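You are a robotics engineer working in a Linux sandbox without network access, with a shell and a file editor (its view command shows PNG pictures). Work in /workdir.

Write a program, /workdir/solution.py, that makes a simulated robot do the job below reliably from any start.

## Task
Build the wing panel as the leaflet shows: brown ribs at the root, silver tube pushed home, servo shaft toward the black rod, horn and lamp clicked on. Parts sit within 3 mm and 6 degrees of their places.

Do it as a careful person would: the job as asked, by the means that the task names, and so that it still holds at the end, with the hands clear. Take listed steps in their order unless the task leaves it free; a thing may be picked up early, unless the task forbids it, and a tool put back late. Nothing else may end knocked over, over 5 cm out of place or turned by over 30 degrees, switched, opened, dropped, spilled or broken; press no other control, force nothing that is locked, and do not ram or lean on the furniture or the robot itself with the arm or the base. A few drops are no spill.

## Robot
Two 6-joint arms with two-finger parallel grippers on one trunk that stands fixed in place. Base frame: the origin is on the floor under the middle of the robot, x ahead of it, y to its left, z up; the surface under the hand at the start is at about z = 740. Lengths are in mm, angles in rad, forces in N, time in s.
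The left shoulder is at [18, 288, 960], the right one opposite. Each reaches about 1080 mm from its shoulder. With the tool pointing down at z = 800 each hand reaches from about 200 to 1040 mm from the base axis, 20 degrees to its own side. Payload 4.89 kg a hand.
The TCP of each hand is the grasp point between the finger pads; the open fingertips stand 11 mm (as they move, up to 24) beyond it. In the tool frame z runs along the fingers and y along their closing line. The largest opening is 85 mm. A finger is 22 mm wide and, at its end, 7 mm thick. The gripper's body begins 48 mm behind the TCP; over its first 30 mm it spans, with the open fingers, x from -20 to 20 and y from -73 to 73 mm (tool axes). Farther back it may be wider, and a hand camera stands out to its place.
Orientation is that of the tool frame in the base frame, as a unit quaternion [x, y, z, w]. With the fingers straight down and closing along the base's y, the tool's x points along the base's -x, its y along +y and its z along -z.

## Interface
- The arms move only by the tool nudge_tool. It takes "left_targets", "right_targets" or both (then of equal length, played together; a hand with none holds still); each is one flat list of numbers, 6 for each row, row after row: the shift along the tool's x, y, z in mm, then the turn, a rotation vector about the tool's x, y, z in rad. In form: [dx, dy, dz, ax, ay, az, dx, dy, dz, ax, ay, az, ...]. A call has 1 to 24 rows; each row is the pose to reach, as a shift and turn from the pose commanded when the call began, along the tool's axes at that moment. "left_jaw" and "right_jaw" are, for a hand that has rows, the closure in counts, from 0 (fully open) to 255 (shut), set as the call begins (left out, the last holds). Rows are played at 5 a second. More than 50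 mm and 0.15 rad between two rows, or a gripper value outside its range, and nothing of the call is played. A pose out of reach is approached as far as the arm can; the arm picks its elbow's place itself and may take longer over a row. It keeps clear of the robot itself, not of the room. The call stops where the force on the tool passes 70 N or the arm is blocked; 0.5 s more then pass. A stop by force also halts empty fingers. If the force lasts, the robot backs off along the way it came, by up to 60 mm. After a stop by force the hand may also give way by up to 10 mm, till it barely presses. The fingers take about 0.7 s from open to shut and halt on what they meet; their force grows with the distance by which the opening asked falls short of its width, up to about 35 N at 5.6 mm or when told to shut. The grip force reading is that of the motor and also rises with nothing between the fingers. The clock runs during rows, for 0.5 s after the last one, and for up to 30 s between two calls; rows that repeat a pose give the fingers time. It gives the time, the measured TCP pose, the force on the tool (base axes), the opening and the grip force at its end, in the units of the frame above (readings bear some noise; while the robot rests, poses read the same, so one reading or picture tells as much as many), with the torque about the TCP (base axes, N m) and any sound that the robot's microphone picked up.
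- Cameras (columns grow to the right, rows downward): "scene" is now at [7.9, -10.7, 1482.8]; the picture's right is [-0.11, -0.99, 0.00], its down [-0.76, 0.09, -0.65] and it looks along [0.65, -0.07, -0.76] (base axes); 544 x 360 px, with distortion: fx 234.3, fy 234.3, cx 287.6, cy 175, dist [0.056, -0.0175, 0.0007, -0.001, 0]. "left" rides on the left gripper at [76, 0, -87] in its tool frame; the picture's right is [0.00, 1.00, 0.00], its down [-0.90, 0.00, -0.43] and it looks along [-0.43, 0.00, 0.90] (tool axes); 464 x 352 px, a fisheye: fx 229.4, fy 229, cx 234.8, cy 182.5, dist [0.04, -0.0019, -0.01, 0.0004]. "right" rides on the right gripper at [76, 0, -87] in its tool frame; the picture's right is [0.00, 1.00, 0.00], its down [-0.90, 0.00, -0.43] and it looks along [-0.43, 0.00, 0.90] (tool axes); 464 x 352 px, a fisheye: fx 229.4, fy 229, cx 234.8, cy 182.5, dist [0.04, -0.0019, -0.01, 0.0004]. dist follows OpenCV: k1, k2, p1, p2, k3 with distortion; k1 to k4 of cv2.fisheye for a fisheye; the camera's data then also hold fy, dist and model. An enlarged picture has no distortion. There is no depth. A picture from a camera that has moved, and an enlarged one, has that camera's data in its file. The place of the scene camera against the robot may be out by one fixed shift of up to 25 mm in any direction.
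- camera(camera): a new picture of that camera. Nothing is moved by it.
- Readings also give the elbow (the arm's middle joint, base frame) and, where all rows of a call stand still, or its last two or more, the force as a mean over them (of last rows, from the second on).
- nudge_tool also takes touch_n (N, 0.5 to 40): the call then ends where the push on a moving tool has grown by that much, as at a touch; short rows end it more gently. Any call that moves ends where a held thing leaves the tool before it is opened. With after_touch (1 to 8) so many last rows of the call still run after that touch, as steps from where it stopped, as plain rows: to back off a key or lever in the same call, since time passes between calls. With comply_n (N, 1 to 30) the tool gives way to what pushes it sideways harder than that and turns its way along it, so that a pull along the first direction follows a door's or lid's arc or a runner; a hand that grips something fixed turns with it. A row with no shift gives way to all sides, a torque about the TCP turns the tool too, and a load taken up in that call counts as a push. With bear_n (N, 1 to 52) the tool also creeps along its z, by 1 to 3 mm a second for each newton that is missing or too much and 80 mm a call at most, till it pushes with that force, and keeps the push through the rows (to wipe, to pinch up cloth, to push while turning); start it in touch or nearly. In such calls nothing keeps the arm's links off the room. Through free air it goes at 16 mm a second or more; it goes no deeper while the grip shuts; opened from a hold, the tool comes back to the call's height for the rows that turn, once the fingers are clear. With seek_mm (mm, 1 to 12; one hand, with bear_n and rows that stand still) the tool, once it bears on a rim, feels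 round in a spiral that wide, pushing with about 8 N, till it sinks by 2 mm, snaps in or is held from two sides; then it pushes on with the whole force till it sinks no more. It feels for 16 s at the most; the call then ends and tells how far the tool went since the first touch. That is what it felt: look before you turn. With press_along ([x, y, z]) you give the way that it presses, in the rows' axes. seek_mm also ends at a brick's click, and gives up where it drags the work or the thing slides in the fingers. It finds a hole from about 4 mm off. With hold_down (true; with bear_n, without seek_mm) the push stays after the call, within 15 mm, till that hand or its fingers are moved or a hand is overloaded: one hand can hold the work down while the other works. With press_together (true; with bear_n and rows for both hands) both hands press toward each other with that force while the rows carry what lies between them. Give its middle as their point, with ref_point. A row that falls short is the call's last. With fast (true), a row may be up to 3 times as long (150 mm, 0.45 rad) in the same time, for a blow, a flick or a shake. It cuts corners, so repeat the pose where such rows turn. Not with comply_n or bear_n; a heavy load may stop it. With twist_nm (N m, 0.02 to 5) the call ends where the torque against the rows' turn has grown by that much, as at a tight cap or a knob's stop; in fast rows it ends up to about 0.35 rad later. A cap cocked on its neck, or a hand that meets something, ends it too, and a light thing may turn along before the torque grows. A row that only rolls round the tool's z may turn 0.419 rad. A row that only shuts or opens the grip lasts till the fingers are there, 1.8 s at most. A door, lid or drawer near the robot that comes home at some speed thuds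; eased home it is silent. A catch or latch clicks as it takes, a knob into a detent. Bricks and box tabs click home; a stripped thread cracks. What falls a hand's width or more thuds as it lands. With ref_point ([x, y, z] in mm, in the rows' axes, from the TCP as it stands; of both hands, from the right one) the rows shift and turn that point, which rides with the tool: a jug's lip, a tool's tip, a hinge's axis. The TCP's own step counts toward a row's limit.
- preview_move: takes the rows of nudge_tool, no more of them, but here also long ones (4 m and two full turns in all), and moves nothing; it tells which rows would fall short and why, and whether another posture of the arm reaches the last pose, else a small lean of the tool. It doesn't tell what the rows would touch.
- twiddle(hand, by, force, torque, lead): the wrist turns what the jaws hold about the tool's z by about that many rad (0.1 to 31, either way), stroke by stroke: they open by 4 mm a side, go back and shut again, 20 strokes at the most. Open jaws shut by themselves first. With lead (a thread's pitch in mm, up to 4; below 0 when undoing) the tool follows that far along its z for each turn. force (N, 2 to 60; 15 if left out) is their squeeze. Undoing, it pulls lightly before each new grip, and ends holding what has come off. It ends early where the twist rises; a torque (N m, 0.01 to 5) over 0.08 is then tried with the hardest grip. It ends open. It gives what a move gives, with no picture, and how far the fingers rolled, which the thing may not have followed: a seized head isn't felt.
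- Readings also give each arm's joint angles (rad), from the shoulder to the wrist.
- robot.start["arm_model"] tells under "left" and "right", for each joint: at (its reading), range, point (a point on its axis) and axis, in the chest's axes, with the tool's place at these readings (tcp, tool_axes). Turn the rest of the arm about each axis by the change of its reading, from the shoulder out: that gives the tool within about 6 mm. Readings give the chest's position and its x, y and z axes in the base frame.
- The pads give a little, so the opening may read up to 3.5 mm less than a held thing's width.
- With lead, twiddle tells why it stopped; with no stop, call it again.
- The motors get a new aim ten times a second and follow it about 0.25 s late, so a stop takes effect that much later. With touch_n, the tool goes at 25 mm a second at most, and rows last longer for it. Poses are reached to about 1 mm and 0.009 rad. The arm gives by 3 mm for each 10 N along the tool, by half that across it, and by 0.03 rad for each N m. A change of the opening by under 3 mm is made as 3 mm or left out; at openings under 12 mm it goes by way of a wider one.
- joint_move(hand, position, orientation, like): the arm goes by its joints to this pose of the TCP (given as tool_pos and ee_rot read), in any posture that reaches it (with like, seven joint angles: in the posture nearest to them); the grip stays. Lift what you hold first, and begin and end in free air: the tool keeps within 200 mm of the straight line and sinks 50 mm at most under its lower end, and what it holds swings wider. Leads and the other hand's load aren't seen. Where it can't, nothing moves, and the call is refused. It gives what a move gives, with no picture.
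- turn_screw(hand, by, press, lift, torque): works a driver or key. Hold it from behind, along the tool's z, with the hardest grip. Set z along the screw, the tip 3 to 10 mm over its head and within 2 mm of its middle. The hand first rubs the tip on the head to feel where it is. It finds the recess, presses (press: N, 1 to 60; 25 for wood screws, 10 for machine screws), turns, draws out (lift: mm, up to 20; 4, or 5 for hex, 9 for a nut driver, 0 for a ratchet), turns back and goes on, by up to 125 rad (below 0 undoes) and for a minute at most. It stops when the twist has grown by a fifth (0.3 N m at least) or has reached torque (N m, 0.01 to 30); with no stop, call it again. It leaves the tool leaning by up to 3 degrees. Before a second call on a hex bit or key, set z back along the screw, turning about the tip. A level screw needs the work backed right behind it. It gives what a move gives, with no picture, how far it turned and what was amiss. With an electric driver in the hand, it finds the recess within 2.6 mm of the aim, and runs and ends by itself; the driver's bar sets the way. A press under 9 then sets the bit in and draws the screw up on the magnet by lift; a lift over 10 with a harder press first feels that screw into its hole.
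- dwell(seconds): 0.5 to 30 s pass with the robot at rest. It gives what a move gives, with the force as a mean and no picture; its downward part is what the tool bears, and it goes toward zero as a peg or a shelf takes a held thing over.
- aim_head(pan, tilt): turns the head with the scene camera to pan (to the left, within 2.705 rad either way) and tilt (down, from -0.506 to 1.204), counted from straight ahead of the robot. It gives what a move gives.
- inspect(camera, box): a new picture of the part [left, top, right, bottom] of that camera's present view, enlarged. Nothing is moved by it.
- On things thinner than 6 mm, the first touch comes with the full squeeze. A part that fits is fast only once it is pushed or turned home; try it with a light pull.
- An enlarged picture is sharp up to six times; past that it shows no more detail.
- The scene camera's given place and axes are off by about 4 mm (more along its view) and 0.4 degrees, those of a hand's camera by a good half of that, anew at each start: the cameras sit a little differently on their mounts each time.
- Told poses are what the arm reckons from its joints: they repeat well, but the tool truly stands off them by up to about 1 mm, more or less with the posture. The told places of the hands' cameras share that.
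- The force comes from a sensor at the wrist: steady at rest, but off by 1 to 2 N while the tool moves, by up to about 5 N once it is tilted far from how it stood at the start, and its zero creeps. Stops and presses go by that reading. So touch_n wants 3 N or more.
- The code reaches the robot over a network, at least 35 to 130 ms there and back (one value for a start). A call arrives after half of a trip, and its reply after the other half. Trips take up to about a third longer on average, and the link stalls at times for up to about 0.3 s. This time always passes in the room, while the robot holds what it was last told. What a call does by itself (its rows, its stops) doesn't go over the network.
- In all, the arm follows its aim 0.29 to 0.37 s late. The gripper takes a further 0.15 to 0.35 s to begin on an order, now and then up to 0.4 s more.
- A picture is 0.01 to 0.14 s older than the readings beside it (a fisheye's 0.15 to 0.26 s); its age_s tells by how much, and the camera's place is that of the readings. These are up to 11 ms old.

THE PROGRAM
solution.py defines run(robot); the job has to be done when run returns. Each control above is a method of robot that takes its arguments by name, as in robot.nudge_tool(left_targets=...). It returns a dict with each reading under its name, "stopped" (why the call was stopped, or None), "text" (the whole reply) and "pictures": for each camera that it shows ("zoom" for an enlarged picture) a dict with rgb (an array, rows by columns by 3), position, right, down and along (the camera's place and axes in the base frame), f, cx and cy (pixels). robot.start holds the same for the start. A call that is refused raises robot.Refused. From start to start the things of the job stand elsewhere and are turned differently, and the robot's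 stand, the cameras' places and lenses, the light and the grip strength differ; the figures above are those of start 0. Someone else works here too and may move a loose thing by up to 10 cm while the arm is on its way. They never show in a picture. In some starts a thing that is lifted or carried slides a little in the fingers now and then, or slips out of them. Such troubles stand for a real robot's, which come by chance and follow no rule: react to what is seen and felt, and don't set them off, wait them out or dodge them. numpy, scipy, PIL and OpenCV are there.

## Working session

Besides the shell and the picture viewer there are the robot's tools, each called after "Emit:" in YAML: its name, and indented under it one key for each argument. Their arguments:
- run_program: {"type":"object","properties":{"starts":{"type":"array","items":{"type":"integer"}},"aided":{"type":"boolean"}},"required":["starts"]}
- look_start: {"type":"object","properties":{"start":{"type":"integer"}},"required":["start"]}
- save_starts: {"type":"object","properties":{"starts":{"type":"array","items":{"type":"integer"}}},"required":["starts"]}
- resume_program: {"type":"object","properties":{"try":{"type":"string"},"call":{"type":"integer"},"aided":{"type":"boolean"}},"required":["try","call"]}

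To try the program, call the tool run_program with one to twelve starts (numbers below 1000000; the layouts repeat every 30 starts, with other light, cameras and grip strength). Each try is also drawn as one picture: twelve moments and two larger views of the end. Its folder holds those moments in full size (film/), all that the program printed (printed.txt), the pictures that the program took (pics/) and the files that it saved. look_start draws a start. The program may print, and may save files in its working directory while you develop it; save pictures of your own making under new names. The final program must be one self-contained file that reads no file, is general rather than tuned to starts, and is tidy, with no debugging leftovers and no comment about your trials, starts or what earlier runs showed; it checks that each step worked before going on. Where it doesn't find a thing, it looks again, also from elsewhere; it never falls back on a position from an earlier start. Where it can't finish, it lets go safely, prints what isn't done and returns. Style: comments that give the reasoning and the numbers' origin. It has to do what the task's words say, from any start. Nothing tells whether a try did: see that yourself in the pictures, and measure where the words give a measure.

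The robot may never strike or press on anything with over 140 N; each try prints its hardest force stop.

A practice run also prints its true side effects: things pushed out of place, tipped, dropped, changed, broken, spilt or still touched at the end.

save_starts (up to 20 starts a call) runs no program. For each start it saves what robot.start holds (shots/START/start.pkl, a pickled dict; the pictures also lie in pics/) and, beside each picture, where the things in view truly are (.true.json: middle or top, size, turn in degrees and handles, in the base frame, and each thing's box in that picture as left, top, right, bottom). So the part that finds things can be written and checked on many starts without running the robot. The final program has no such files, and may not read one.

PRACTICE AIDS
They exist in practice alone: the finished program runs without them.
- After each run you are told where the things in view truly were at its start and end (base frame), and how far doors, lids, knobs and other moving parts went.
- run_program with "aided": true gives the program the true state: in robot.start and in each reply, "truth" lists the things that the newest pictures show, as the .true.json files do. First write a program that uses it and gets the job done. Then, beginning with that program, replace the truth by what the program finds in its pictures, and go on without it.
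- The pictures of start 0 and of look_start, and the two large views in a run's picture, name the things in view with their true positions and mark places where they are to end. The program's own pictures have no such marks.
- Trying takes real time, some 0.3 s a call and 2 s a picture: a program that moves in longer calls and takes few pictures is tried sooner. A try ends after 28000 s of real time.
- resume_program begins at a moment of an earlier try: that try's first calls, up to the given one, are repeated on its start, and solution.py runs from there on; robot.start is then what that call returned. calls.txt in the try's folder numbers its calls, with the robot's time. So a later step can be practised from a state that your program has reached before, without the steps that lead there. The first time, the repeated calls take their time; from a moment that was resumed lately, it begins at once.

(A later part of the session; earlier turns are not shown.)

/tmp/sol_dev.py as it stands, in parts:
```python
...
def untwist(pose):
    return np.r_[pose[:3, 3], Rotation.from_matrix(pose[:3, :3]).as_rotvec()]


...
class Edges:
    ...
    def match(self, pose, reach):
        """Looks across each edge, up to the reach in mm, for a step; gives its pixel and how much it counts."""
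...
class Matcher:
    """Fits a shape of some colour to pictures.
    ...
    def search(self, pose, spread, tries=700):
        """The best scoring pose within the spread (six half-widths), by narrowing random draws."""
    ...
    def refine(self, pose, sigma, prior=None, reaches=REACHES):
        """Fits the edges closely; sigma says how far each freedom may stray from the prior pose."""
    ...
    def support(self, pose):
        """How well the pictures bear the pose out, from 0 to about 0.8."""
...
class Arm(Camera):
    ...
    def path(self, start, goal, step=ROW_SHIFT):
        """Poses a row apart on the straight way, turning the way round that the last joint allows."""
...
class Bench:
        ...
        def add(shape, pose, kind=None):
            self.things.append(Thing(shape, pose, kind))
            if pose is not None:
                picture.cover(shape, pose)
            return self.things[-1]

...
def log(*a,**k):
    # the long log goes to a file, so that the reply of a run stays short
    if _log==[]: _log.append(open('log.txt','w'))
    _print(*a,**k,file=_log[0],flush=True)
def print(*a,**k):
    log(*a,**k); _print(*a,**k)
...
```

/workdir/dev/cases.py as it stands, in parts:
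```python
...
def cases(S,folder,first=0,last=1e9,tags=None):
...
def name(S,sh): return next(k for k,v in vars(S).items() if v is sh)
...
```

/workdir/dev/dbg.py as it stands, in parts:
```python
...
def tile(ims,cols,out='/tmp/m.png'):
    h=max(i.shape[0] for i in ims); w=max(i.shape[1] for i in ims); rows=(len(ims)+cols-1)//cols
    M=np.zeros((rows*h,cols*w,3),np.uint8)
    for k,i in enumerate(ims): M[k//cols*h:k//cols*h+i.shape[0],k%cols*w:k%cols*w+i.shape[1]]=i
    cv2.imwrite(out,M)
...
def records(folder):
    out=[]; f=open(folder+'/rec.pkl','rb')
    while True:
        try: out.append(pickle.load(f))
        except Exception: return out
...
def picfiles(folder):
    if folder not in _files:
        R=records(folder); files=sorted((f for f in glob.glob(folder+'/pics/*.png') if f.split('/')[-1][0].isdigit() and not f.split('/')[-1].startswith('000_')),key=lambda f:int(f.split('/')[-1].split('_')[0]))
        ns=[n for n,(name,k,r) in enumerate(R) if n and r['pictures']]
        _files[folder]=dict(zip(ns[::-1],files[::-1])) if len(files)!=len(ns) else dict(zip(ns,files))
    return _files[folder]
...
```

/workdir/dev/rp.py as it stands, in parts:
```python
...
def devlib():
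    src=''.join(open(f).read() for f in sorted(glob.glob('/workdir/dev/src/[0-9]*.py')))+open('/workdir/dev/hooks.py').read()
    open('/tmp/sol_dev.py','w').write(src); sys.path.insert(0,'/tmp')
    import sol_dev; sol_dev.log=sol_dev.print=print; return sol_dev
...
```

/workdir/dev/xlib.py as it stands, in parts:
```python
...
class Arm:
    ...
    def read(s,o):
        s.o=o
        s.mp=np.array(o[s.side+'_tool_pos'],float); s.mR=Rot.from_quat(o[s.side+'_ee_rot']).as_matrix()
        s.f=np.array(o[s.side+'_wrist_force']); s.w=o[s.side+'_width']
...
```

```bash
cd /workdir && python - <<'E'
import sys; sys.path.insert(0,'dev')
from rp import *
f=picfiles('runs/023_start9')
ims=[]
for k in (550,553,563,566,576,659):
    im=cv2.imread(f[k]); im=cv2.resize(im,None,fx=.8,fy=.8,interpolation=cv2.INTER_AREA); cv2.putText(im,str(k),(3,14),0,.5,(0,0,255),1); ims.append(im)
tile(ims,3)
E
cat dev/src/30_vision.py
```

```text
# ------------------------------------------------------------------------------------------------ vision

# Colours are judged against the green mat, which cancels the light and the camera's cast. Each has ranges of
# warmth log(R/B), greenness log(G/sqrt(RB)) and lightness log(mean/mat's mean), with the mat set to MAT.
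MAT = np.array([70.0, 105.0, 86.0], np.float32)
COLOURS = {
    'mat': ((-0.3, -0.05), (0.2, 0.45), (-0.6, 0.5)),
    'blue': ((-1.4, -0.3), (-0.3, 0.08), (-0.8, 1.0)),
    'spruce': ((0.45, 0.85), (0.07, 0.17), (-0.4, 0.8)),
    'balsa': ((0.2, 0.48), (0.02, 0.11), (-0.35, 0.9)),
    'brown': ((0.45, 1.1), (-0.03, 0.08), (-1.0, 0.45)),
    'wood': ((0.2, 1.1), (-0.03, 0.11), (-1.0, 0.9)),
    'white': ((-0.08, 0.07), (-0.06, 0.05), (0.45, 2.0)),
    'pale': ((-0.1, 0.16), (-0.06, 0.05), (-0.6, 2.0)),     # white in the fingers' shadow
    'silver': ((-0.08, 0.14), (-0.05, 0.09), (-0.1, 2.0)),
    'paper': ((0.0, 0.2), (-0.04, 0.06), (0.3, 2.0)),
    'black': ((-0.2, 0.2), (-0.1, 0.1), (-3.0, -0.6)),
    'grey': ((-0.1, 0.08), (-0.02, 0.12), (-0.9, 0.2)),
    'orange': ((0.95, 1.6), (-0.1, 0.1), (-0.8, 0.7)),
    'red': ((0.6, 1.8), (-0.9, -0.28), (-1.0, 0.6)),
}
COLOUR_BLUR = (0.08, 0.05, 0.2)     # how gradually the three ranges end
FACE_SPREAD = (0.15, 0.07, 0.35)    # how much the three vary over one face, by grain and shadows


def mat_colour(rgb):
    """The mat's colour in a picture, or None if it hardly shows."""
    flat = rgb[::3, ::3].reshape(-1, 3).astype(np.float32)
    red, green, blue = np.log(flat + 8).T
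    mat = (green - red > 0.3) & (green - blue > 0.08) & (flat[:, 1] > 45)
    return np.median(flat[mat], axis=0) if mat.mean() > 0.03 else None


class Picture:
    """An enlarged, so undistorted, picture. Its pose is the camera's: x to the right, y down, z ahead."""

    def __init__(self, rgb, focal, centre, pose, mat):
        self.rgb, self.focal, self.centre, self.pose = rgb, focal, np.array(centre), pose
        self.soft = cv2.GaussianBlur(rgb.astype(np.float32), (0, 0), 0.8)
        red, green, blue = cv2.split(np.log(self.soft * (MAT / mat) + 8))
        self.tones = (red - blue, green - (red + blue) / 2, (red + green + blue) / 3 - np.log(MAT + 8).mean())
        self.blockers = []      # (shape, pose, margin) of what stands in the way
        self.stacks = {}
        self.depth = self.evidence = None
        self.open = np.ones(rgb.shape[:2], np.float32)      # where a search may look

    def layers(self, colour):
        """The picture with a fourth layer, from 0 to 1: how well each pixel has that colour."""
        if colour not in self.stacks:
            miss = sum((np.maximum(np.maximum(low - tone, tone - high), 0) / blur) ** 2
                       for tone, (low, high), blur in zip(self.tones, COLOURS[colour], COLOUR_BLUR))
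            self.stacks[colour] = np.dstack([self.soft, np.exp(-miss).astype(np.float32)])
        return self.stacks[colour]

    def keep_to_table(self):
        """Closes floor, walls and the table's dark edge to a search: all that is outside the mat's outline."""
        mat = cv2.morphologyEx((self.layers('mat')[..., 3] > 0.7).astype(np.uint8), cv2.MORPH_OPEN, np.ones((5, 5)))
        if mat.any():
            self.open[:] = 0
            cv2.fillConvexPoly(self.open, cv2.convexHull(cv2.findNonZero(mat)), 1)

    def cover(self, shape, pose):
        """Closes what a known thing takes up to a search."""
        for solid in shape.solids:
            outline = cv2.convexHull(self.pixels(solid, pose).clip(-9999, 9999).round().astype(np.int32))
            cv2.fillConvexPoly(self.open, outline, 0)
            cv2.polylines(self.open, [outline], True, 0, 2)

    def faces(self, blockers):
        """For each pixel, the depth and the number of the nearest face of the known things."""
        size = np.array(self.rgb.shape[1::-1])
        depth, numbers, count = np.full(size[::-1], 1e4, np.float32), np.zeros(size[::-1], int), 1
        for shape, pose, margin in blockers:
            view = inv(pose) @ self.pose
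            for solid, planes in zip(shape.solids, shape.planes):
                at = self.pixels(solid, pose)
                (left, top), (right, bottom) = np.clip([at.min(0) - 9, at.max(0) + 9], 0, size).astype(int)
                rows, columns = np.mgrid[top:bottom, left:right]
                rays = np.dstack([columns - self.centre[0], rows - self.centre[1], np.full(rows.shape, self.focal)])
                slopes = rays.astype(np.float32) @ (planes[:, :3] @ view[:3, :3] / self.focal).T.astype(np.float32)
                cuts = (margin - planes @ view[:, 3]).astype(np.float32) / np.where(slopes == 0, 1e-9, slopes)
                entries = np.where(slopes < 0, cuts, 0)
                window = np.s_[top:bottom, left:right]
                nearer = entries.max(2) < np.minimum(np.where(slopes < 0, 1e4, cuts).min(2), depth[window])
                depth[window][nearer] = entries.max(2)[nearer]
                numbers[window][nearer] = count + entries.argmax(2)[nearer]
                count += len(planes)
        return depth, numbers

    def weigh(self, colour, blockers):
        """Works out how far each pixel speaks for or against a part of that colour in front of the known things.

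        The colour counts only where the face that is known to be there, give or take two pixels, looks different."""
        self.depth, numbers = self.faces([*self.blockers, *blockers])
        present, numbers = np.unique(numbers, return_inverse=True)
        numbers = numbers.reshape(self.depth.shape)
        tones = np.dstack(self.tones) / np.array(FACE_SPREAD, np.float32)
        usual = np.array([ndimage.median(tone, numbers, np.arange(len(present))) for tone in cv2.split(tones)]).T
        usual = usual.astype(np.float32)[numbers]
        change = np.min([((tones - np.roll(usual, shift, (0, 1))) ** 2).sum(2)
                         for shift in product((-2, 0, 2), repeat=2)], axis=0)
        like = self.layers(colour)[..., 3] * np.maximum(self.open, self.depth < 1e4)
        self.evidence = like * (1 - np.exp(-change)) - 0.6 * (1 - like)

    def votes(self, points, poses):
        """The evidence at points in those poses; none where they are hidden or out of the picture."""
        seen = carry(inv(self.pose) @ poses, points)
        at = self.centre + self.focal * seen[..., :2] / np.maximum(seen[..., 2:], 1.0)
        return sample(self.evidence, at) * (seen[..., 2] < sample(self.depth, at) + 3) * self.holds(at)

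    @property
    def eye(self):
        return self.pose[:3, 3]

    def pixels(self, points, pose=np.eye(4)):
        """Where points, given in a frame with that pose (or those poses), lie in the picture."""
        seen = carry(inv(self.pose) @ pose, points)
        return self.centre + self.focal * seen[..., :2] / np.maximum(seen[..., 2:], 1.0)

    def ground(self, pixels, height):
        """The points at that height which lie behind the pixels."""
        rays = np.c_[(np.atleast_2d(pixels) - self.centre) / self.focal, np.ones(len(np.atleast_2d(pixels)))]
        rays = rays @ self.pose[:3, :3].T
        return self.eye + rays * (height - self.eye[2]) / np.minimum(rays[:, 2:], -0.05)

    def holds(self, pixels):
        return ((pixels > 3) & (pixels < np.array(self.rgb.shape[1::-1]) - 4)).all(-1)

    def scale(self, points):
        """Pixels per mm at the points."""
        return self.focal / np.maximum((points - self.eye) @ self.pose[:3, 2], 1.0)


def sample(image, pixels):
    pixels = pixels.astype(np.float32)
    return cv2.remap(image, pixels[..., 0], pixels[..., 1], cv2.INTER_LINEAR, borderMode=cv2.BORDER_REPLICATE)


class Edges:
    """The edges of a posed shape that a picture should show."""

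    def __init__(self, picture, shape, pose, blockers=(), most=700):
        self.picture, shape = picture, shape.look
        eye = carry(inv(pose), picture.eye)
        view = unit(eye - shape.points)
        a, b = (view * shape.face_a).sum(1), (view * shape.face_b).sum(1)
        crease = (a > 0) & (b > 0) & ((shape.face_a * shape.face_b).sum(1) < 0.8)
        index = np.flatnonzero(((a * b < 0) | crease) & picture.holds(picture.pixels(shape.points, pose)))
        index = index[~shape.hides(shape.points[index], eye, -0.05)]
        for other, where, margin in (*picture.blockers, *blockers):
            index = index[~other.hides(carry(inv(where) @ pose, shape.points[index]),
                                       carry(inv(where), picture.eye), margin)]
        # Thinning by weight spares the short edges.
        total = np.cumsum(shape.weight[index])
        self.weight = shape.weight[index]
        if len(index) > most:
            keep, count = np.unique(np.searchsorted(total, (np.arange(most) + 0.5) / most * total[-1]),
                                    return_counts=True)
            index, self.weight = index[keep], count * total[-1] / most
        self.points, self.outline = shape.points[index], ~crease[index]
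        at = picture.pixels(self.points, pose)
        self.along = unit(picture.pixels(self.points + 0.2 * shape.along[index], pose) - at)
        self.out = self.along[:, ::-1] * (-1, 1)
        outward = picture.pixels(self.points + 0.2 * (shape.face_a + shape.face_b)[index], pose) - at
        self.out *= np.where((self.out * outward).sum(1) < 0, -1, 1)[:, None]
        self.scale = picture.scale(carry(pose, self.points))

    def __len__(self):
        return len(self.points)

    def score(self, poses, gap, colour):
        """For each pose, the share of the edges that have a step across them and the colour on their inside."""
        at = self.picture.pixels(self.points, poses)
        step = self.out * np.maximum(gap * self.scale, 1.2)[:, None]
        image = self.picture.layers(colour)
        inner, outer = sample(image, at - step), sample(image, at + step)
        change = ((inner[..., :3] - outer[..., :3]) ** 2).sum(-1)
        sharp = change / (change + 18.0 ** 2)
        fits = np.where(self.outline, sharp * (0.15 + 0.85 * inner[..., 3]) * (1 - 0.4 * outer[..., 3]),
                        (0.5 + 0.5 * sharp) * (0.1 + 0.5 * (inner[..., 3] * outer[..., 3])))
        return (fits * self.picture.holds(at)) @ self.weight

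    def match(self, pose, reach):
        """Looks across each edge, up to the reach in mm, for a step; gives its pixel and how much it counts."""
        at = self.picture.pixels(self.points, pose)
        span = np.maximum(reach * self.scale, 2.0)
        count = int(min(24, max(5, 2 * span.max())))
        offsets = np.linspace(-1, 1, 2 * count + 1) * span[:, None]
        line = at[:, None] + offsets[..., None] * self.out[:, None]
        across = 0.7 * self.out[:, None]
        slope = norm(sum(sample(self.picture.soft, line + across + k * self.along[:, None])
                         - sample(self.picture.soft, line - across + k * self.along[:, None])
                         for k in (-1.5, 0, 1.5)), axis=2) / 3
        left, middle, right = slope[:, :-2], slope[:, 1:-1], slope[:, 2:]
        peaks = middle * ((middle >= left) & (middle > right))
        best = np.argmax(peaks * np.exp(-(offsets[:, 1:-1] / span[:, None]) ** 2), axis=1)
        a, b, c, peak, offset = (v[np.arange(len(best)), best] for v in (left, middle, right, peaks, offsets[:, 1:]))
        offset = offset + 0.5 * (a - c) / np.minimum(a - 2 * b + c, -1e-6) * span / count * (peak > 0)
        return at + offset[:, None] * self.out, peak ** 2 / (peak ** 2 + 6.0 ** 2) * (peak > 2.5)


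def solve(residuals, prior, sigma, weights, tolerance):
    """Robust Gauss-Newton: the step that brings the residuals (in pixels) to zero, held by a prior."""
    step = np.zeros(len(sigma))
    base = residuals(step)
    jacobian = np.array([(residuals(1e-5 * e) - base) / 1e-5 for e in np.eye(len(sigma))]).T
    for _ in range(5):
        w = weights / (1 + ((base + jacobian @ step) / tolerance) ** 2) ** 2
        information = jacobian.T @ (jacobian * w[:, None]) + np.diag(1 / np.square(sigma))
        step = np.linalg.solve(information, -jacobian.T @ (w * base) - prior / np.square(sigma))
    return step


FREE = 1e3                  # a sigma that leaves a freedom to the pictures
REACHES = (1.5, 0.8, 0.5)   # mm: how far each round of a fit looks for its edges
SEEN = 0.3                  # the support from which a fit counts; chance gives under 0.2


class Matcher:
    """Fits a shape of some colour to pictures.

    Its six freedoms are the shifts along and the turns about the axes, which are a pose in the shape's frame."""

    def __init__(self, pictures, shape, colour, blockers=(), axes=np.eye(4)):
        self.pictures, self.shape, self.colour, self.blockers, self.axes = pictures, shape, colour, blockers, axes
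        spreads = (carry(inv(axes), shape.corners) ** 2).mean(0)
        self.levers = np.r_[1, 1, 1, np.sqrt(spreads.sum() - spreads)]      # mm that each freedom moves the shape

    def about(self, axes):
        return Matcher(self.pictures, self.shape, self.colour, self.blockers, axes)

    def level(self, pose):
        """The matcher whose axes stand upright in the middle of the shape when that has the pose."""
        heading = math.atan2(pose[1, 0], pose[0, 0])
        return self.about(inv(pose) @ frame(*carry(pose, self.shape.middle), heading))

    def moved(self, pose, steps):
        return pose @ self.axes @ twist(steps) @ inv(self.axes)

    def edges(self, pose, most=700):
        return [e for e in (Edges(p, self.shape, pose, self.blockers, most) for p in self.pictures) if len(e)]

    def search(self, pose, spread, tries=700):
        """The best scoring pose within the spread (six half-widths), by narrowing random draws."""
        sets = self.edges(pose, 200)
        if not sets:
            return pose
        random = np.random.default_rng(0)
        spread = np.array(spread, float)
        draws = random.uniform(-1, 1, (2 * tries, 6)) * spread
        for gap in (1.6, 1.2, 0.8, 0.5):
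            scores = sum(e.score(self.moved(pose, draws), gap, self.colour) for e in sets)
            best = draws[np.argsort(-scores)[:12]]
            width = np.minimum(np.maximum(0.6 * gap / self.levers, 0.5 * best.std(0)), 0.5 * spread)
            draws = np.vstack([best, best[random.integers(0, 12, tries)] + random.normal(size=(tries, 6)) * width])
        return self.moved(pose, best[0])

    def refine(self, pose, sigma, prior=None, reaches=REACHES):
        """Fits the edges closely; sigma says how far each freedom may stray from the prior pose."""
        prior = pose if prior is None else prior
        sets = self.edges(pose)
        for reach in reaches if sets else ():
            found = [e.match(pose, reach) for e in sets]

            def residuals(step):
                return np.concatenate([((e.picture.pixels(e.points, self.moved(pose, step)) - at) * e.out).sum(1)
                                       for e, (at, _) in zip(sets, found)])

            # Close up, it is no longer the pixels that limit a fit but the model, which is good to some 0.3 mm.
            weights = np.concatenate([e.weight * trust / (1 + (0.3 * e.scale) ** 2)
                                      for e, (_, trust) in zip(sets, found)])
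            tolerance = np.concatenate([np.maximum(0.6 * reach * e.scale, 1.0) for e in sets])
            strayed = untwist(inv(prior @ self.axes) @ pose @ self.axes)
            pose = self.moved(pose, solve(residuals, strayed, np.array(sigma), weights, tolerance))
        return pose

    def support(self, pose):
        """How well the pictures bear the pose out, from 0 to about 0.8."""
        sets = self.edges(pose)
        share = sum(e.score(pose[None], 0.5, self.colour)[0] for e in sets) / (sum(e.weight.sum() for e in sets) + 3.0)
        for picture in self.pictures if self.shape.white_spot else ():
            at = picture.pixels([[self.shape.white_spot]], pose)
            share += 0.12 * sample(picture.layers('white'), at)[0, 0, 3] / len(self.pictures)
        return share

    def confirm(self, expected, sigma, spread):
        """(support, pose) of a shape that should be within sigma of the expected pose.

        Among many edges some other pose always fits a little, so one within the spread must fit clearly better."""
        near = self.refine(expected, sigma)
        far = self.refine(self.search(expected, spread), np.add(sigma, spread), expected)
        fits = [(self.support(pose), pose) for pose in (near, far)]
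        log('     near', round(fits[0][0], 2), untwist(inv(expected) @ near) * DEG, 'far', round(fits[1][0], 2), untwist(inv(expected) @ far) * DEG)  #DEV
        show('anchor' if self.shape is JIG else 'confirm', self.pictures, [(self.shape, near, self.blockers), (self.shape, far, self.blockers)], self.colour, expected, sigma, spread, self.axes)  #DEV
        return fits[int(fits[1][0] > 1.05 * fits[0][0] + 0.03)]

    def lengthwise(self, pose):
        """The pose of a long shape, shifted to where its ends show; in other fits they count for too little.

        The place where an arm begins to hide the shape looks like an end too, so the smaller shift is preferred."""
        shifts = np.arange(-20, 20, 0.25)
        poses = pose @ twist(np.outer(shifts, (1, 0, 0, 0, 0, 0)))
        scores = sum(edges.score(poses, 0.5, self.colour) for edges in self.edges(pose)) - 0.08 * abs(shifts)
        log('     lengthwise', shifts[scores.argmax()], round(scores.max() - scores[80], 1))  #DEV
        return poses[scores.argmax()]

    def slide(self, pose, spread):
        """(support, pose) of a shape that has kept its height and its lean, but may be off by that spread."""
        level, radius = self.level(pose), self.shape.radius
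        # Lengthwise, a long shape is known less well; and where its ends don't show, it mustn't run off.
        pose = level.search(pose, (max(spread, radius / 9), spread, 0, 0, 0, min(0.4, spread / radius)), 500)
        pose = level.refine(pose, (3, 3, 0.3, 0.004, 0.004, 3 / radius))
        return self.support(pose), pose

    def recognise(self, guess, loyalty=0.0):
        """(support, pose) of a shape that rests about at the guess.

        A small outline tells little about the turn, a long one all but which end is which: each way is tried,
        and where they fit alike to within the loyalty, the guess is kept."""
        ways = 2 if self.shape.radius > 30 else 8
        fits = [self.slide(pivoted(guess, carry(guess, self.shape.middle), UP * way * math.tau / ways), 10)
                for way in range(ways)]
        log('     ways', [round(float(f[0]), 2) for f in fits]) if self.shape in (STRIP, FULL_RACK) or loyalty > 0.03 else 0  #DEV
        return max(fits, key=lambda fit: fit[0] + loyalty * (fit is fits[0]))

    def coverage(self, poses):
        """For each pose, the evidence under the shape's outlines, as a share of a middling outline's area."""
        points, normals = self.shape.skin
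        sunk = poses[:, 2, :3] @ points.T + poses[:, 2, 3:] < -1.5
        total = 0
        for picture in self.pictures:
            views = unit(carry(inv(poses), picture.eye[None])[:, 0] - self.shape.middle)
            total += (np.where(sunk, -1, picture.votes(points, poses)) * np.maximum(views @ normals.T, 0)).sum(1)
        return total / (len(self.pictures) * norm(normals, axis=1).sum() / 4)

    def gather(self, poses, first_step, keep):
        """Lets each pose climb to where it covers the most evidence; gives the best few that differ."""
        random = np.random.default_rng(0)
        centred = self.about(frame(*self.shape.middle))
        scale = np.r_[1 + np.ptp(self.shape.corners, axis=0) / 100, 1 / centred.levers[3:]]
        for step in np.geomspace(first_step, 0.3, 14):
            steps = random.normal(size=(len(poses), 30, 6)) * step * scale * (random.random((len(poses), 30, 6)) < 0.5)
            steps[:, 0] = 0
            draws = centred.moved(np.repeat(poses, 30, axis=0), steps.reshape(-1, 6))
            scores = self.coverage(draws).reshape(-1, 30)
            poses = draws[np.arange(len(poses)) * 30 + scores.argmax(1)]
        return self.distinct(poses, scores.max(1), keep)

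    def distinct(self, poses, scores, keep):
        """The best poses, leaving out those that put the shape's corners nearly where a better one does."""
        corners = carry(poses, box(*zip(self.shape.low, self.shape.high)))
        chosen = []
        while len(chosen) < keep and scores.max() > -FREE:
            chosen.append(scores.argmax())
            scores = np.where(norm(corners - corners[chosen[-1]], axis=2).max(1) < 6, -FREE, scores)
        return poses[chosen]

    def proposals(self, spot):
        """Poses through the space near the spot that two pictures or more take for the part."""
        shape, random, count = self.shape, np.random.default_rng(0), 6000
        cell = 2.5 if shape.radius > 50 else 1.5
        sides = np.arange(-shape.radius - 60, shape.radius + 60, cell)
        layer = np.dstack([*np.meshgrid(sides + spot[0], sides + spot[1]), np.zeros((len(sides),) * 2)])
        cells, heats = [], []
        for height in np.arange(1, 85, cell):
            heat = sum(picture.votes(layer, frame(z=height)) for picture in self.pictures)
            cells.append(layer[heat > 1.2] + height * UP)
            heats.append(np.exp(2 * heat[heat > 1.2]))
        cells, heats = np.vstack(cells), np.concatenate(heats)
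        if len(cells) < 8:
            return None
        # Two cells far apart, but within the shape's length, tell the way that a long shape runs.
        a, b = cells[random.choice(len(cells), (2, 3 * count), p=heats / heats.sum())]
        spans = norm(b - a, axis=1)
        pairs = np.argsort(np.where(spans < 2 * shape.radius, -spans, 0))[:count]
        a, b, slack = a[pairs], b[pairs], np.maximum(shape.radius - spans[pairs, None] / 2, 0)
        if shape.radius > 50:
            x, y, z = unit(b - a).T
            angles = np.c_[np.arctan2(y, x), -np.arcsin(z), random.uniform(0, math.tau, count)]
            middles = (a + b) / 2 + unit(b - a) * slack * random.uniform(-1, 1, (count, 1))
        else:
            # A small shape mostly lies square on one of its sides.
            angles = random.uniform(0, math.tau, (count, 3))
            angles[::2, 1:] = (angles[::2, 1:] / (math.pi / 2)).round() * math.pi / 2
            middles = (a + b) / 2
        return twist(np.c_[middles, Rotation.from_euler('ZYX', angles).as_rotvec()]) @ frame(*-shape.middle)

    def discover(self, spot, plain):
        """(support, pose) of a shape that lies anyhow near the spot; the pictures must have been weighed, and
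        plain picks one of the poses that look the same.

        Its colour tells the place, and its edges tell which of the ways that cover much the same is the true one."""
        shape = self.shape
        poses = self.proposals(spot)
        if poses is None:
            return 0, None
        poses = self.gather(self.distinct(poses, self.coverage(poses), 30), 5.0, 3)
        turns = Rotation.create_group('O').as_rotvec()
        turns = turns[(abs(twist(np.c_[0 * turns, turns])[:, 0, 0]) > 0.5) | (shape.radius < 30)]
        centred = self.about(frame(*shape.middle))
        poses = self.gather(np.vstack([centred.moved(pose, np.c_[0 * turns, turns]) for pose in poses]), 3.0, 8)
        fits = []
        for pose in poses:
            pose = plain(centred.refine(centred.search(plain(pose), 2.5 / centred.levers, 300), 3 / centred.levers))
            fits.append((self.support(pose), pose, 0))
            # Lying on the table is both likely and exact, so it gets the benefit of the doubt.
            lying = shape.settle(pose)
            if norm(carry(pose, shape.corners) - carry(lying, shape.corners), axis=1).max() < 7:
                fits.append((*self.slide(lying, 3), 0.06))
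        scores = [seen + bonus + 0.5 * self.coverage(pose[None])[0] - self.oddness(pose) for seen, pose, bonus in fits]
        seen, pose, _ = fits[np.argmax(scores)]
        log('     fits', [(round(s, 2), round(f[0], 2)) for s, f in sorted(zip(scores, fits), key=lambda v: -v[0])[:5]], 'cover', round(self.coverage(pose[None])[0], 2), 'odd', round(self.oddness(pose), 2))  #DEV
        return seen * (self.coverage(pose[None])[0] > 0.2), plain(pose)

    def oddness(self, pose):
        """A penalty for a pose that floats or sinks into something."""
        room = self.shape.bottom(pose)
        for shape, where, _ in self.blockers:
            room = shape.gap(self.shape, inv(where) @ pose, min(room, 8))
        return 0.04 * max(0, abs(room) - 1.5)


def sightings(picture, shape, colour, region, rest=np.eye(4), most=4, swing=None):
    """Poses at which the shape, resting as given, may lie in the region ((x0, x1), (y0, y1)); best first.

    The picture is laid flat at the shape's height, and the shape's outline from above is slid and turned over it.
    Long outlines look the same after half a turn, so they are turned by no more than that."""
    rest = frame(*-carry(rest, shape.middle)[:2]) @ rest
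    solids = [carry(rest, solid) for solid in shape.solids]
    corners = np.vstack(solids)
    height = 0.35 * corners[:, 2].min() + 0.65 * corners[:, 2].max()
    radius = norm(corners[:, :2], axis=1).max()
    cell = 2.5 if radius > 50 else 1.5
    swing = swing or (math.pi / 2 if radius > 25 else math.pi)
    xs, ys = (np.arange(low - radius, high + radius, cell) for low, high in region)
    at = picture.pixels(np.dstack([*np.meshgrid(xs, ys), np.full((len(ys), len(xs)), height)]))
    flat = sample(picture.layers(colour)[..., 3] * picture.open, at) * picture.holds(at)
    half = int(radius / cell) + 5
    best, best_yaw = np.zeros_like(flat), np.zeros_like(flat)
    for yaw in np.arange(-swing, swing, min(0.3, 4.5 / radius)):
        mask = np.zeros((2 * half + 1,) * 2, np.uint8)
        for solid in solids:
            outline = (carry(frame(yaw=yaw), solid)[:, :2] / cell + half) * 16
            cv2.fillConvexPoly(mask, cv2.convexHull(outline.astype(np.int32)), 1, cv2.LINE_4, 4)
        ring = cv2.dilate(mask, np.ones((7, 7))) - cv2.dilate(mask, np.ones((3, 3)))
        fit = cv2.filter2D(flat, -1, (mask / mask.sum() - ring / ring.sum()).astype(np.float32),
                           borderType=cv2.BORDER_CONSTANT)
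        best_yaw[fit > best] = yaw
        best = np.maximum(best, fit)
    best *= np.outer(abs(ys - np.mean(region[1])) < np.ptp(region[1]) / 2,
                     abs(xs - np.mean(region[0])) < np.ptp(region[0]) / 2)
    poses = []
    while len(poses) < most and best.max() > 0.12:
        row, column = np.unravel_index(best.argmax(), best.shape)
        place = frame(xs[column], ys[row], 0, best_yaw[row, column])
        poses.append(place @ rest)
        taken = cv2.convexHull(((carry(place, corners)[:, :2] - (xs[0], ys[0])) / cell).astype(np.int32))
        cv2.fillConvexPoly(best, taken, 0)
        cv2.polylines(best, [taken], True, 0, 7)
    return poses
```

View /tmp/m.png

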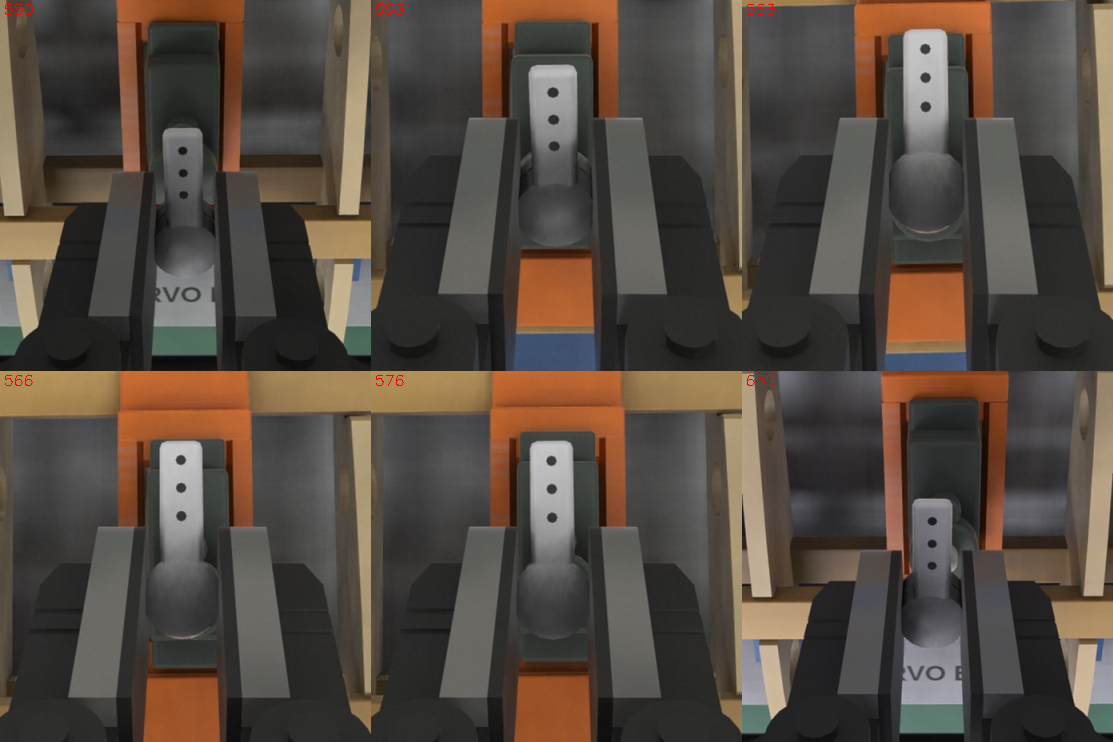

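```bash
cd /workdir && python - <<'E'
import glob,re
for d in sorted(glob.glob('runs/01[6-9]_*')+glob.glob('runs/02*')):
    try: L=open(d+'/log.txt').read().splitlines()
    except: continue
    seat=''
    for i,l in enumerate(L):
        if l.startswith('=='): seat=l[3:l.index(' call')]
        m=re.match(r'\s+(held|placed) \[(.*?)\] ([\d.]+)',l)
        if m:
            v=[float(x) for x in m.group(2).split()]
            if abs(v[0])>3 or abs(v[2])>1.8 or abs(v[4])>3 or abs(v[3])>3:
                j=i-1
                while 'near' not in L[j]: j-=1
                n=re.findall(r'(?:near|far) ([\d.]+)',L[j])
                print(d[5:],seat,m.group(1),v,n,l.split('call')[-1] if 'call' in l else '')
E
```

```text
Traceback (most recent call last):
  File "<stdin>", line 13, in <module>
IndexError: list index out of range
```

```bash
cd /workdir && cat > dev/fars.py <<'E'
import glob,re,sys
for d in sorted(sum((glob.glob('runs/'+p) for p in sys.argv[1:]),[])):
    try: L=open(d+'/log.txt').read().splitlines()
    except: continue
    seat=''
    for i,l in enumerate(L):
        if l.startswith('=='): seat=l[3:l.index(' call')]
        m=re.match(r'\s+(held|placed) \[(.*?)\] ([\d.]+)',l)
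        if m:
            v=[float(x) for x in m.group(2).split()]
            if abs(v[0])>3 or abs(v[2])>1.8 or abs(v[4])>3 or abs(v[3])>3:
                j=i-1
                while j>0 and 'near' not in L[j]: j-=1
                n=re.findall(r'(?:near|far) ([\d.]+)',L[j])
                print(d[5:],seat,m.group(1),[round(x,1) for x in v],n,l.split('call')[-1] if 'call' in l else '')
E
python dev/fars.py '01[6-9]_*' '02*' | cut -c1-130
```

```text
018_start0 rib 1 placed [-2.0, 0.2, 3.4, 0.5, 4.8, 0.5] [] 
018_start0 servo mount held [4.5, 0.5, -2.3, -0.1, -9.9, 0.4] [] 
018_start0 servo mount held [-0.3, -0.8, 1.0, 0.1, 5.7, -0.1] [] 
018_start6 servo held [7.1, -0.3, 0.3, 0.2, -10.7, -0.1] [] 
018_start6 servo held [-5.4, -0.3, -0.3, 0.3, 9.6, -0.3] [] 
018_start6 servo placed [1.9, -0.1, 4.4, 0.4, -5.5, 0.3] [] 
018_start6 horn held [9.8, -0.4, 0.2, 0.0, 1.1, 0.3] [] 
018_start6 horn held [9.9, -0.8, 0.4, 0.3, 1.2, 1.4] [] 
018_start6 horn placed [1.1, -0.8, -0.0, -0.1, 5.7, 0.2] [] 
019_start0 silver tube held [2.7, -0.1, 2.3, 0.0, 0.3, -0.3] ['0.21', '0.43'] 
020_start1 silver tube placed [-0.8, -0.5, 1.9, 0.0, 0.1, 0.8] ['0.41', '0.53'] 
020_start1 servo held [3.3, -0.4, 4.0, 0.1, 8.5, -0.0] ['0.3', '0.4'] 
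020_start1 servo held [-2.5, -0.1, -3.3, 0.0, 15.0, 0.0] ['0.29', '0.39'] 
020_start1 servo held [-2.2, -0.0, 4.9, -0.0, 5.6, 0.0] ['0.26', '0.37'] 
020_start2 trailing edge held [-1.2, 0.3, -2.1, 0.1, 3.1, 0.2] ['0.34', '0.59'] 
020_start4 rib 2 held [0.3, -0.1, -2.3, 0.1, -0.9, -0.2] ['0.45', '0.51'] 
020_start8 rib 1 placed [-3.1, 0.2, 4.8, 0.4, 4.2, 0.2] ['0.42', '0.56'] 
021_start8 black rod held [-9.6, 0.0, -0.9, -0.0, -1.4, -0.1] ['0.18', '0.32']  447
021_start8 black rod held [-7.9, -0.0, 0.3, 0.0, -0.5, 0.1] ['0.25', '0.29']  459
021_start8 silver tube held [7.0, 0.2, 7.3, 0.0, -2.2, -0.0] ['0.19', '0.34']  654
021_start8 silver tube held [2.4, 0.3, 3.3, -0.0, -1.1, 0.1] ['0.28', '0.36']  658
021_start8 silver tube held [-1.9, -0.3, -3.6, 0.0, 6.2, -0.2] ['0.3', '0.39']  662
022_start12  held [1.9, 0.2, 3.0, -0.0, 0.8, -0.6] ['0.25', '0.55']  95
022_start12 trailing edge held [-1.5, 0.0, 3.0, 1.7, -0.2, -0.2] ['0.21', '0.63']  454
022_start12 black rod held [3.2, -0.2, 1.8, 0.0, 1.0, -0.5] ['0.37', '0.55']  504
022_start5 rib 3 held [0.2, -0.4, -3.0, 0.0, -0.7, 0.1] ['0.49', '0.56']  178
023_start12 wing tip held [0.5, 0.0, -5.5, 0.1, -2.1, -0.2] ['0.35', '0.5']  330
023_start12 trailing edge held [-1.4, 0.2, 0.9, 3.2, -0.1, -0.5] ['0.68', '0.75']  428
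023_start5 trailing edge held [1.0, 0.1, 1.9, 3.5, 0.3, -0.1] ['0.58', '0.78']  350
023_start5 lamp held [-0.6, 0.1, 0.1, 0.0, 5.2, -0.0] ['0.34', '0.4']  501
023_start9 horn held [-9.2, 0.1, -2.5, 0.0, 23.8, 0.1] ['0.33', '0.39']  550
023_start9 horn held [4.3, -0.5, 3.6, 0.0, 5.8, -0.0] ['0.33', '0.46']  563
```

```bash
cd /workdir && cat > /tmp/t1.py <<'E'
import sys,glob; sys.path.insert(0,'/workdir/dev')
from cases import *
S=devlib(); S.log=lambda *a,**k:None; S.show=lambda *a:None
for d in sorted(glob.glob('runs/02[0-3]_*')):
    try: cs=list(cases(S,d,0,1e9,['confirm']))
    except Exception as e: print(d,'ERR',e); continue
    for tag,ps,items,extra in cs:
        sh=items[0][0]; n=name(S,sh)
        if n not in('MOUNT','SERVO','HORN','LAMP'): continue
        colour,expected,sigma,spread,axes=extra
        if spread[1]: continue
        m=S.Matcher(ps,sh,colour,items[0][2],axes)
        near=m.refine(expected,sigma); out=[]
        for sp in (spread,(5,0,4,0,0.12,0)):
            far=m.refine(m.search(expected,sp),np.add(sigma,np.array(sp)*(1 if sp is spread else 0.3)),expected)
            v=S.untwist(S.inv(expected@axes)@far@axes)*S.DEG
            out.append('%.2f [%.1f %.1f %.0f]'%(m.support(far),v[0],v[2],v[4]))
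        v=S.untwist(S.inv(expected@axes)@near@axes)
        print(d[5:],n,ps[-1].call,'near %.2f [%.1f %.1f %.1f]'%(m.support(near),*v[:3]),*out)
E
python /tmp/t1.py
```

```text
Traceback (most recent call last):
  File "/tmp/t1.py", line 10, in <module>
    colour,expected,sigma,spread,axes=extra
    ^^^^^^^^^^^^^^^^^^^^^^^^^^^^^^^^^
ValueError: not enough values to unpack (expected 5, got 4)
```

```bash
cd /workdir && sed -i 's/        colour,expected,sigma,spread,axes=extra/        if len(extra)<5: continue\n        colour,expected,sigma,spread,axes=extra/' /tmp/t1.py && python /tmp/t1.py 2>&1 | cut -c1-120
```

```text
021_start1 MOUNT 452 near 0.37 [0.2 -0.1 0.1] 0.39 [0.3 0.2 0] 0.38 [0.3 0.2 0]
021_start1 SERVO 476 near 0.51 [0.9 0.0 0.1] 0.42 [2.4 -5.3 15] 0.43 [2.3 -1.0 -2]
021_start1 LAMP 502 near 0.46 [-0.4 0.1 -0.0] 0.43 [-0.3 0.1 4] 0.45 [-0.8 -0.6 1]
021_start1 HORN 528 near 0.50 [0.2 -0.2 -0.0] 0.51 [-0.6 1.7 29] 0.50 [0.3 -0.2 0]
021_start8 MOUNT 700 near 0.34 [0.7 0.6 0.3] 0.33 [2.6 -2.2 -13] 0.32 [1.1 0.9 0]
021_start8 SERVO 726 near 0.42 [-0.2 0.2 -0.0] 0.52 [-0.4 -0.6 -1] 0.52 [-0.5 -0.4 -1]
021_start8 LAMP 752 near 0.44 [0.5 0.2 0.0] 0.41 [1.7 -1.6 0] 0.41 [1.0 -0.6 -1]
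021_start8 HORN 778 near 0.47 [-0.2 0.4 -0.0] 0.52 [-0.9 1.4 29] 0.47 [0.0 -0.2 -0]
022_start17 MOUNT 500 near 0.40 [-0.1 0.7 -0.1] 0.41 [-0.1 -0.1 0] 0.41 [-0.1 -0.1 0]
022_start17 SERVO 524 near 0.52 [0.1 0.7 0.0] 0.50 [1.5 -4.7 13] 0.28 [-6.5 -1.5 -7]
022_start17 LAMP 550 near 0.47 [0.2 -0.4 -0.1] 0.35 [0.5 0.7 -4] 0.44 [-0.0 -0.5 1]
023_start12 MOUNT 528 near 0.36 [0.1 0.5 -0.1] 0.38 [0.6 -0.6 0] 0.38 [0.5 -0.5 0]
023_start12 SERVO 553 near 0.52 [1.2 0.5 0.1] 0.48 [2.7 -5.3 17] 0.28 [-6.3 -1.5 -6]
023_start12 LAMP 579 near 0.45 [0.5 -0.1 0.0] 0.43 [0.7 -0.0 1] 0.41 [0.8 -0.3 -1]
023_start12 HORN 605 near 0.49 [0.3 0.5 0.0] 0.49 [0.9 -0.7 -0] 0.49 [0.4 -0.1 0]
023_start17 MOUNT 504 near 0.36 [-0.4 0.5 -0.0] 0.37 [-0.6 0.3 0] 0.37 [-0.6 0.2 0]
023_start17 MOUNT 510 near 0.39 [-0.1 0.4 0.0] 0.32 [11.4 -4.7 9] 0.40 [-0.2 0.2 0]
023_start17 SERVO 536 near 0.51 [0.4 0.6 0.0] 0.48 [2.7 -6.5 15] 0.49 [1.5 -0.9 -2]
023_start17 LAMP 562 near 0.46 [-0.4 -0.3 0.0] 0.36 [-0.2 0.5 -3] 0.48 [-0.6 -0.4 1]
023_start17 HORN 588 near 0.48 [0.5 0.5 0.0] 0.49 [-1.0 2.8 31] 0.49 [0.9 -0.3 1]
023_start5 MOUNT 450 near 0.36 [-0.2 -0.4 -0.1] 0.39 [-0.1 -0.2 0] 0.39 [-0.1 -0.2 0]
023_start5 SERVO 475 near 0.39 [0.4 -0.5 0.0] 0.39 [2.7 -6.5 15] 0.36 [-0.0 0.4 1]
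023_start5 LAMP 501 near 0.34 [-0.0 0.1 -0.1] 0.40 [-0.2 0.0 5] 0.44 [-0.8 -0.8 1]
023_start5 LAMP 504 near 0.43 [-0.2 -0.3 0.1] 0.41 [-1.5 -1.7 -6] 0.45 [-0.1 0.3 -0]
023_start5 HORN 529 near 0.47 [0.6 -1.1 -0.1] 0.46 [-1.0 -2.3 3] 0.47 [0.5 -0.3 -0]
023_start9 MOUNT 471 near 0.36 [0.1 -0.5 -0.1] 0.38 [0.5 -0.5 0] 0.38 [0.5 -0.4 0]
023_start9 SERVO 497 near 0.38 [-1.2 -0.1 -0.2] 0.26 [-8.5 -0.3 -10] 0.48 [-2.1 -0.1 1]
023_start9 LAMP 523 near 0.41 [0.6 0.3 0.0] 0.38 [1.5 -1.1 -1] 0.39 [1.1 -0.5 -1]
023_start9 HORN 550 near 0.33 [-0.9 -0.1 0.1] 0.39 [-7.5 -3.0 24] 0.42 [-2.1 0.6 -0]
023_start9 HORN 553 near 0.41 [-0.4 0.0 0.0] 0.42 [-0.8 -1.5 -11] 0.40 [-0.6 -0.4 -1]
023_start9 HORN 563 near 0.33 [-0.4 -0.4 0.1] 0.46 [6.0 0.5 6] 0.48 [5.3 -0.1 0]
023_start9 HORN 566 near 0.47 [-0.1 0.0 0.0] 0.47 [0.2 0.5 -1] 0.47 [0.0 0.2 -0]
023_start9 HORN 576 near 0.42 [-0.2 0.2 0.1] 0.42 [0.6 1.2 0] 0.42 [0.2 0.7 0]
023_start9 HORN 659 near 0.48 [-0.4 0.3 0.0] 0.47 [-1.2 -1.2 0] 0.48 [-0.6 -0.3 -0]
```

```bash
cd /workdir && python - <<'E'
import sys; sys.path.insert(0,'dev')
from rp import *
r=records('runs/023_start9')
last={}
for i,(n,k,v) in enumerate(r):
    for t in v.get('truth',[]) or []:
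        last[t['name']]=(i,t)
for k,(i,t) in last.items(): print(i,{a:b for a,b in t.items() if a not in('box','boxes')})
E
cat dev/changes.py | head -30; cat dev/ed.py
```

```text
669 {'name': 'spruce spar', 'centre': [668.0, -49.0, 773.0], 'size': [350.0, 10.0, 6.0], 'yaw': -90.0, 'tilt': 0, 'foot_top_z': [770.0, 776.0]}
669 {'name': 'plywood rib', 'centre': [694.0, 25.0, 784.0], 'size': [4.0, 170.0, 28.0], 'yaw': -90.0, 'tilt': 0, 'foot_top_z': [770.0, 798.0]}
669 {'name': 'balsa rib', 'centre': [694.0, -65.0, 784.0], 'size': [4.0, 170.0, 28.0], 'yaw': -90.0, 'tilt': 0, 'foot_top_z': [770.0, 798.0]}
669 {'name': 'white wing tip', 'centre': [694.0, -222.0, 787.0], 'size': [22.0, 170.0, 34.0], 'yaw': -90.0, 'tilt': 0, 'foot_top_z': [770.0, 804.0]}
669 {'name': 'carbon rod', 'centre': [623.0, -48.0, 788.0], 'size': [350.0, 6.0, 6.0], 'yaw': -90.0, 'tilt': 15, 'foot_top_z': [784.0, 792.0]}
669 {'name': 'aluminium joiner tube', 'centre': [691.0, 75.0, 783.0], 'size': [185.0, 8.0, 8.0], 'yaw': -90.0, 'tilt': 15, 'foot_top_z': [778.0, 788.0]}
669 {'name': 'trailing edge strip', 'centre': [791.0, -42.0, 772.0], 'size': [336.0, 25.0, 6.0], 'yaw': -90.0, 'tilt': 5, 'foot_top_z': [768.0, 776.0]}
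669 {'name': 'servo mount', 'centre': [700.0, -103.0, 793.0], 'size': [23.0, 66.0, 15.0], 'yaw': -90.0, 'tilt': 0, 'foot_top_z': [786.0, 800.0]}
669 {'name': 'aileron servo', 'centre': [700.0, -102.0, 797.0], 'size': [39.0, 13.0, 34.0], 'yaw': 0.0, 'tilt': 0, 'foot_top_z': [780.0, 814.0]}
"""changes.py folder first last [side]: prints, call by call, the things whose true pose changed"""
import sys; sys.path.insert(0,'/workdir/dev')
from dbg import *
R=records(sys.argv[1]); known=[]
for n in range(0,min(len(R),int(sys.argv[3])+1)):
    name,k,r=R[n]; t=r.get('truth') or []; out=[]
    for x in t:
        key=(x['name'],np.array(x['centre']),x['yaw'],x['tilt'])
        if not any(a==key[0] and np.abs(c-key[1]).max()<1.5 and abs((y-key[2]+180)%360-180)<2 and abs(ti-key[3])<2 for a,c,y,ti in known):
            known.append(key); out.append(f"{x['name']} {[int(v) for v in x['centre']]} y{x['yaw']:.0f} t{x['tilt']}")
    if out and n>=int(sys.argv[2]):
        side='left' if 'left_targets' in k or k.get('hand')=='left' else 'right'
        print(n,name[:5],r.get('clock'),side[0],r.get(side+'_tool_pos'),r.get(side+'_width'),(r.get('stopped') or '')[:30],'|','; '.join(out)[:260])
def sub(f,*pairs):
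    p='/workdir/dev/src/'+f; s=open(p).read()
    for a,b in zip(pairs[::2],pairs[1::2]):
        if isinstance(a,tuple):
            i=s.index(a[0]); j=s.index(a[1],i) if a[1] else len(s); s=s[:i]+b+s[j:]
        else:
            assert a in s,(f,a); s=s.replace(a,b)
    open(p,'w').write(s)
```

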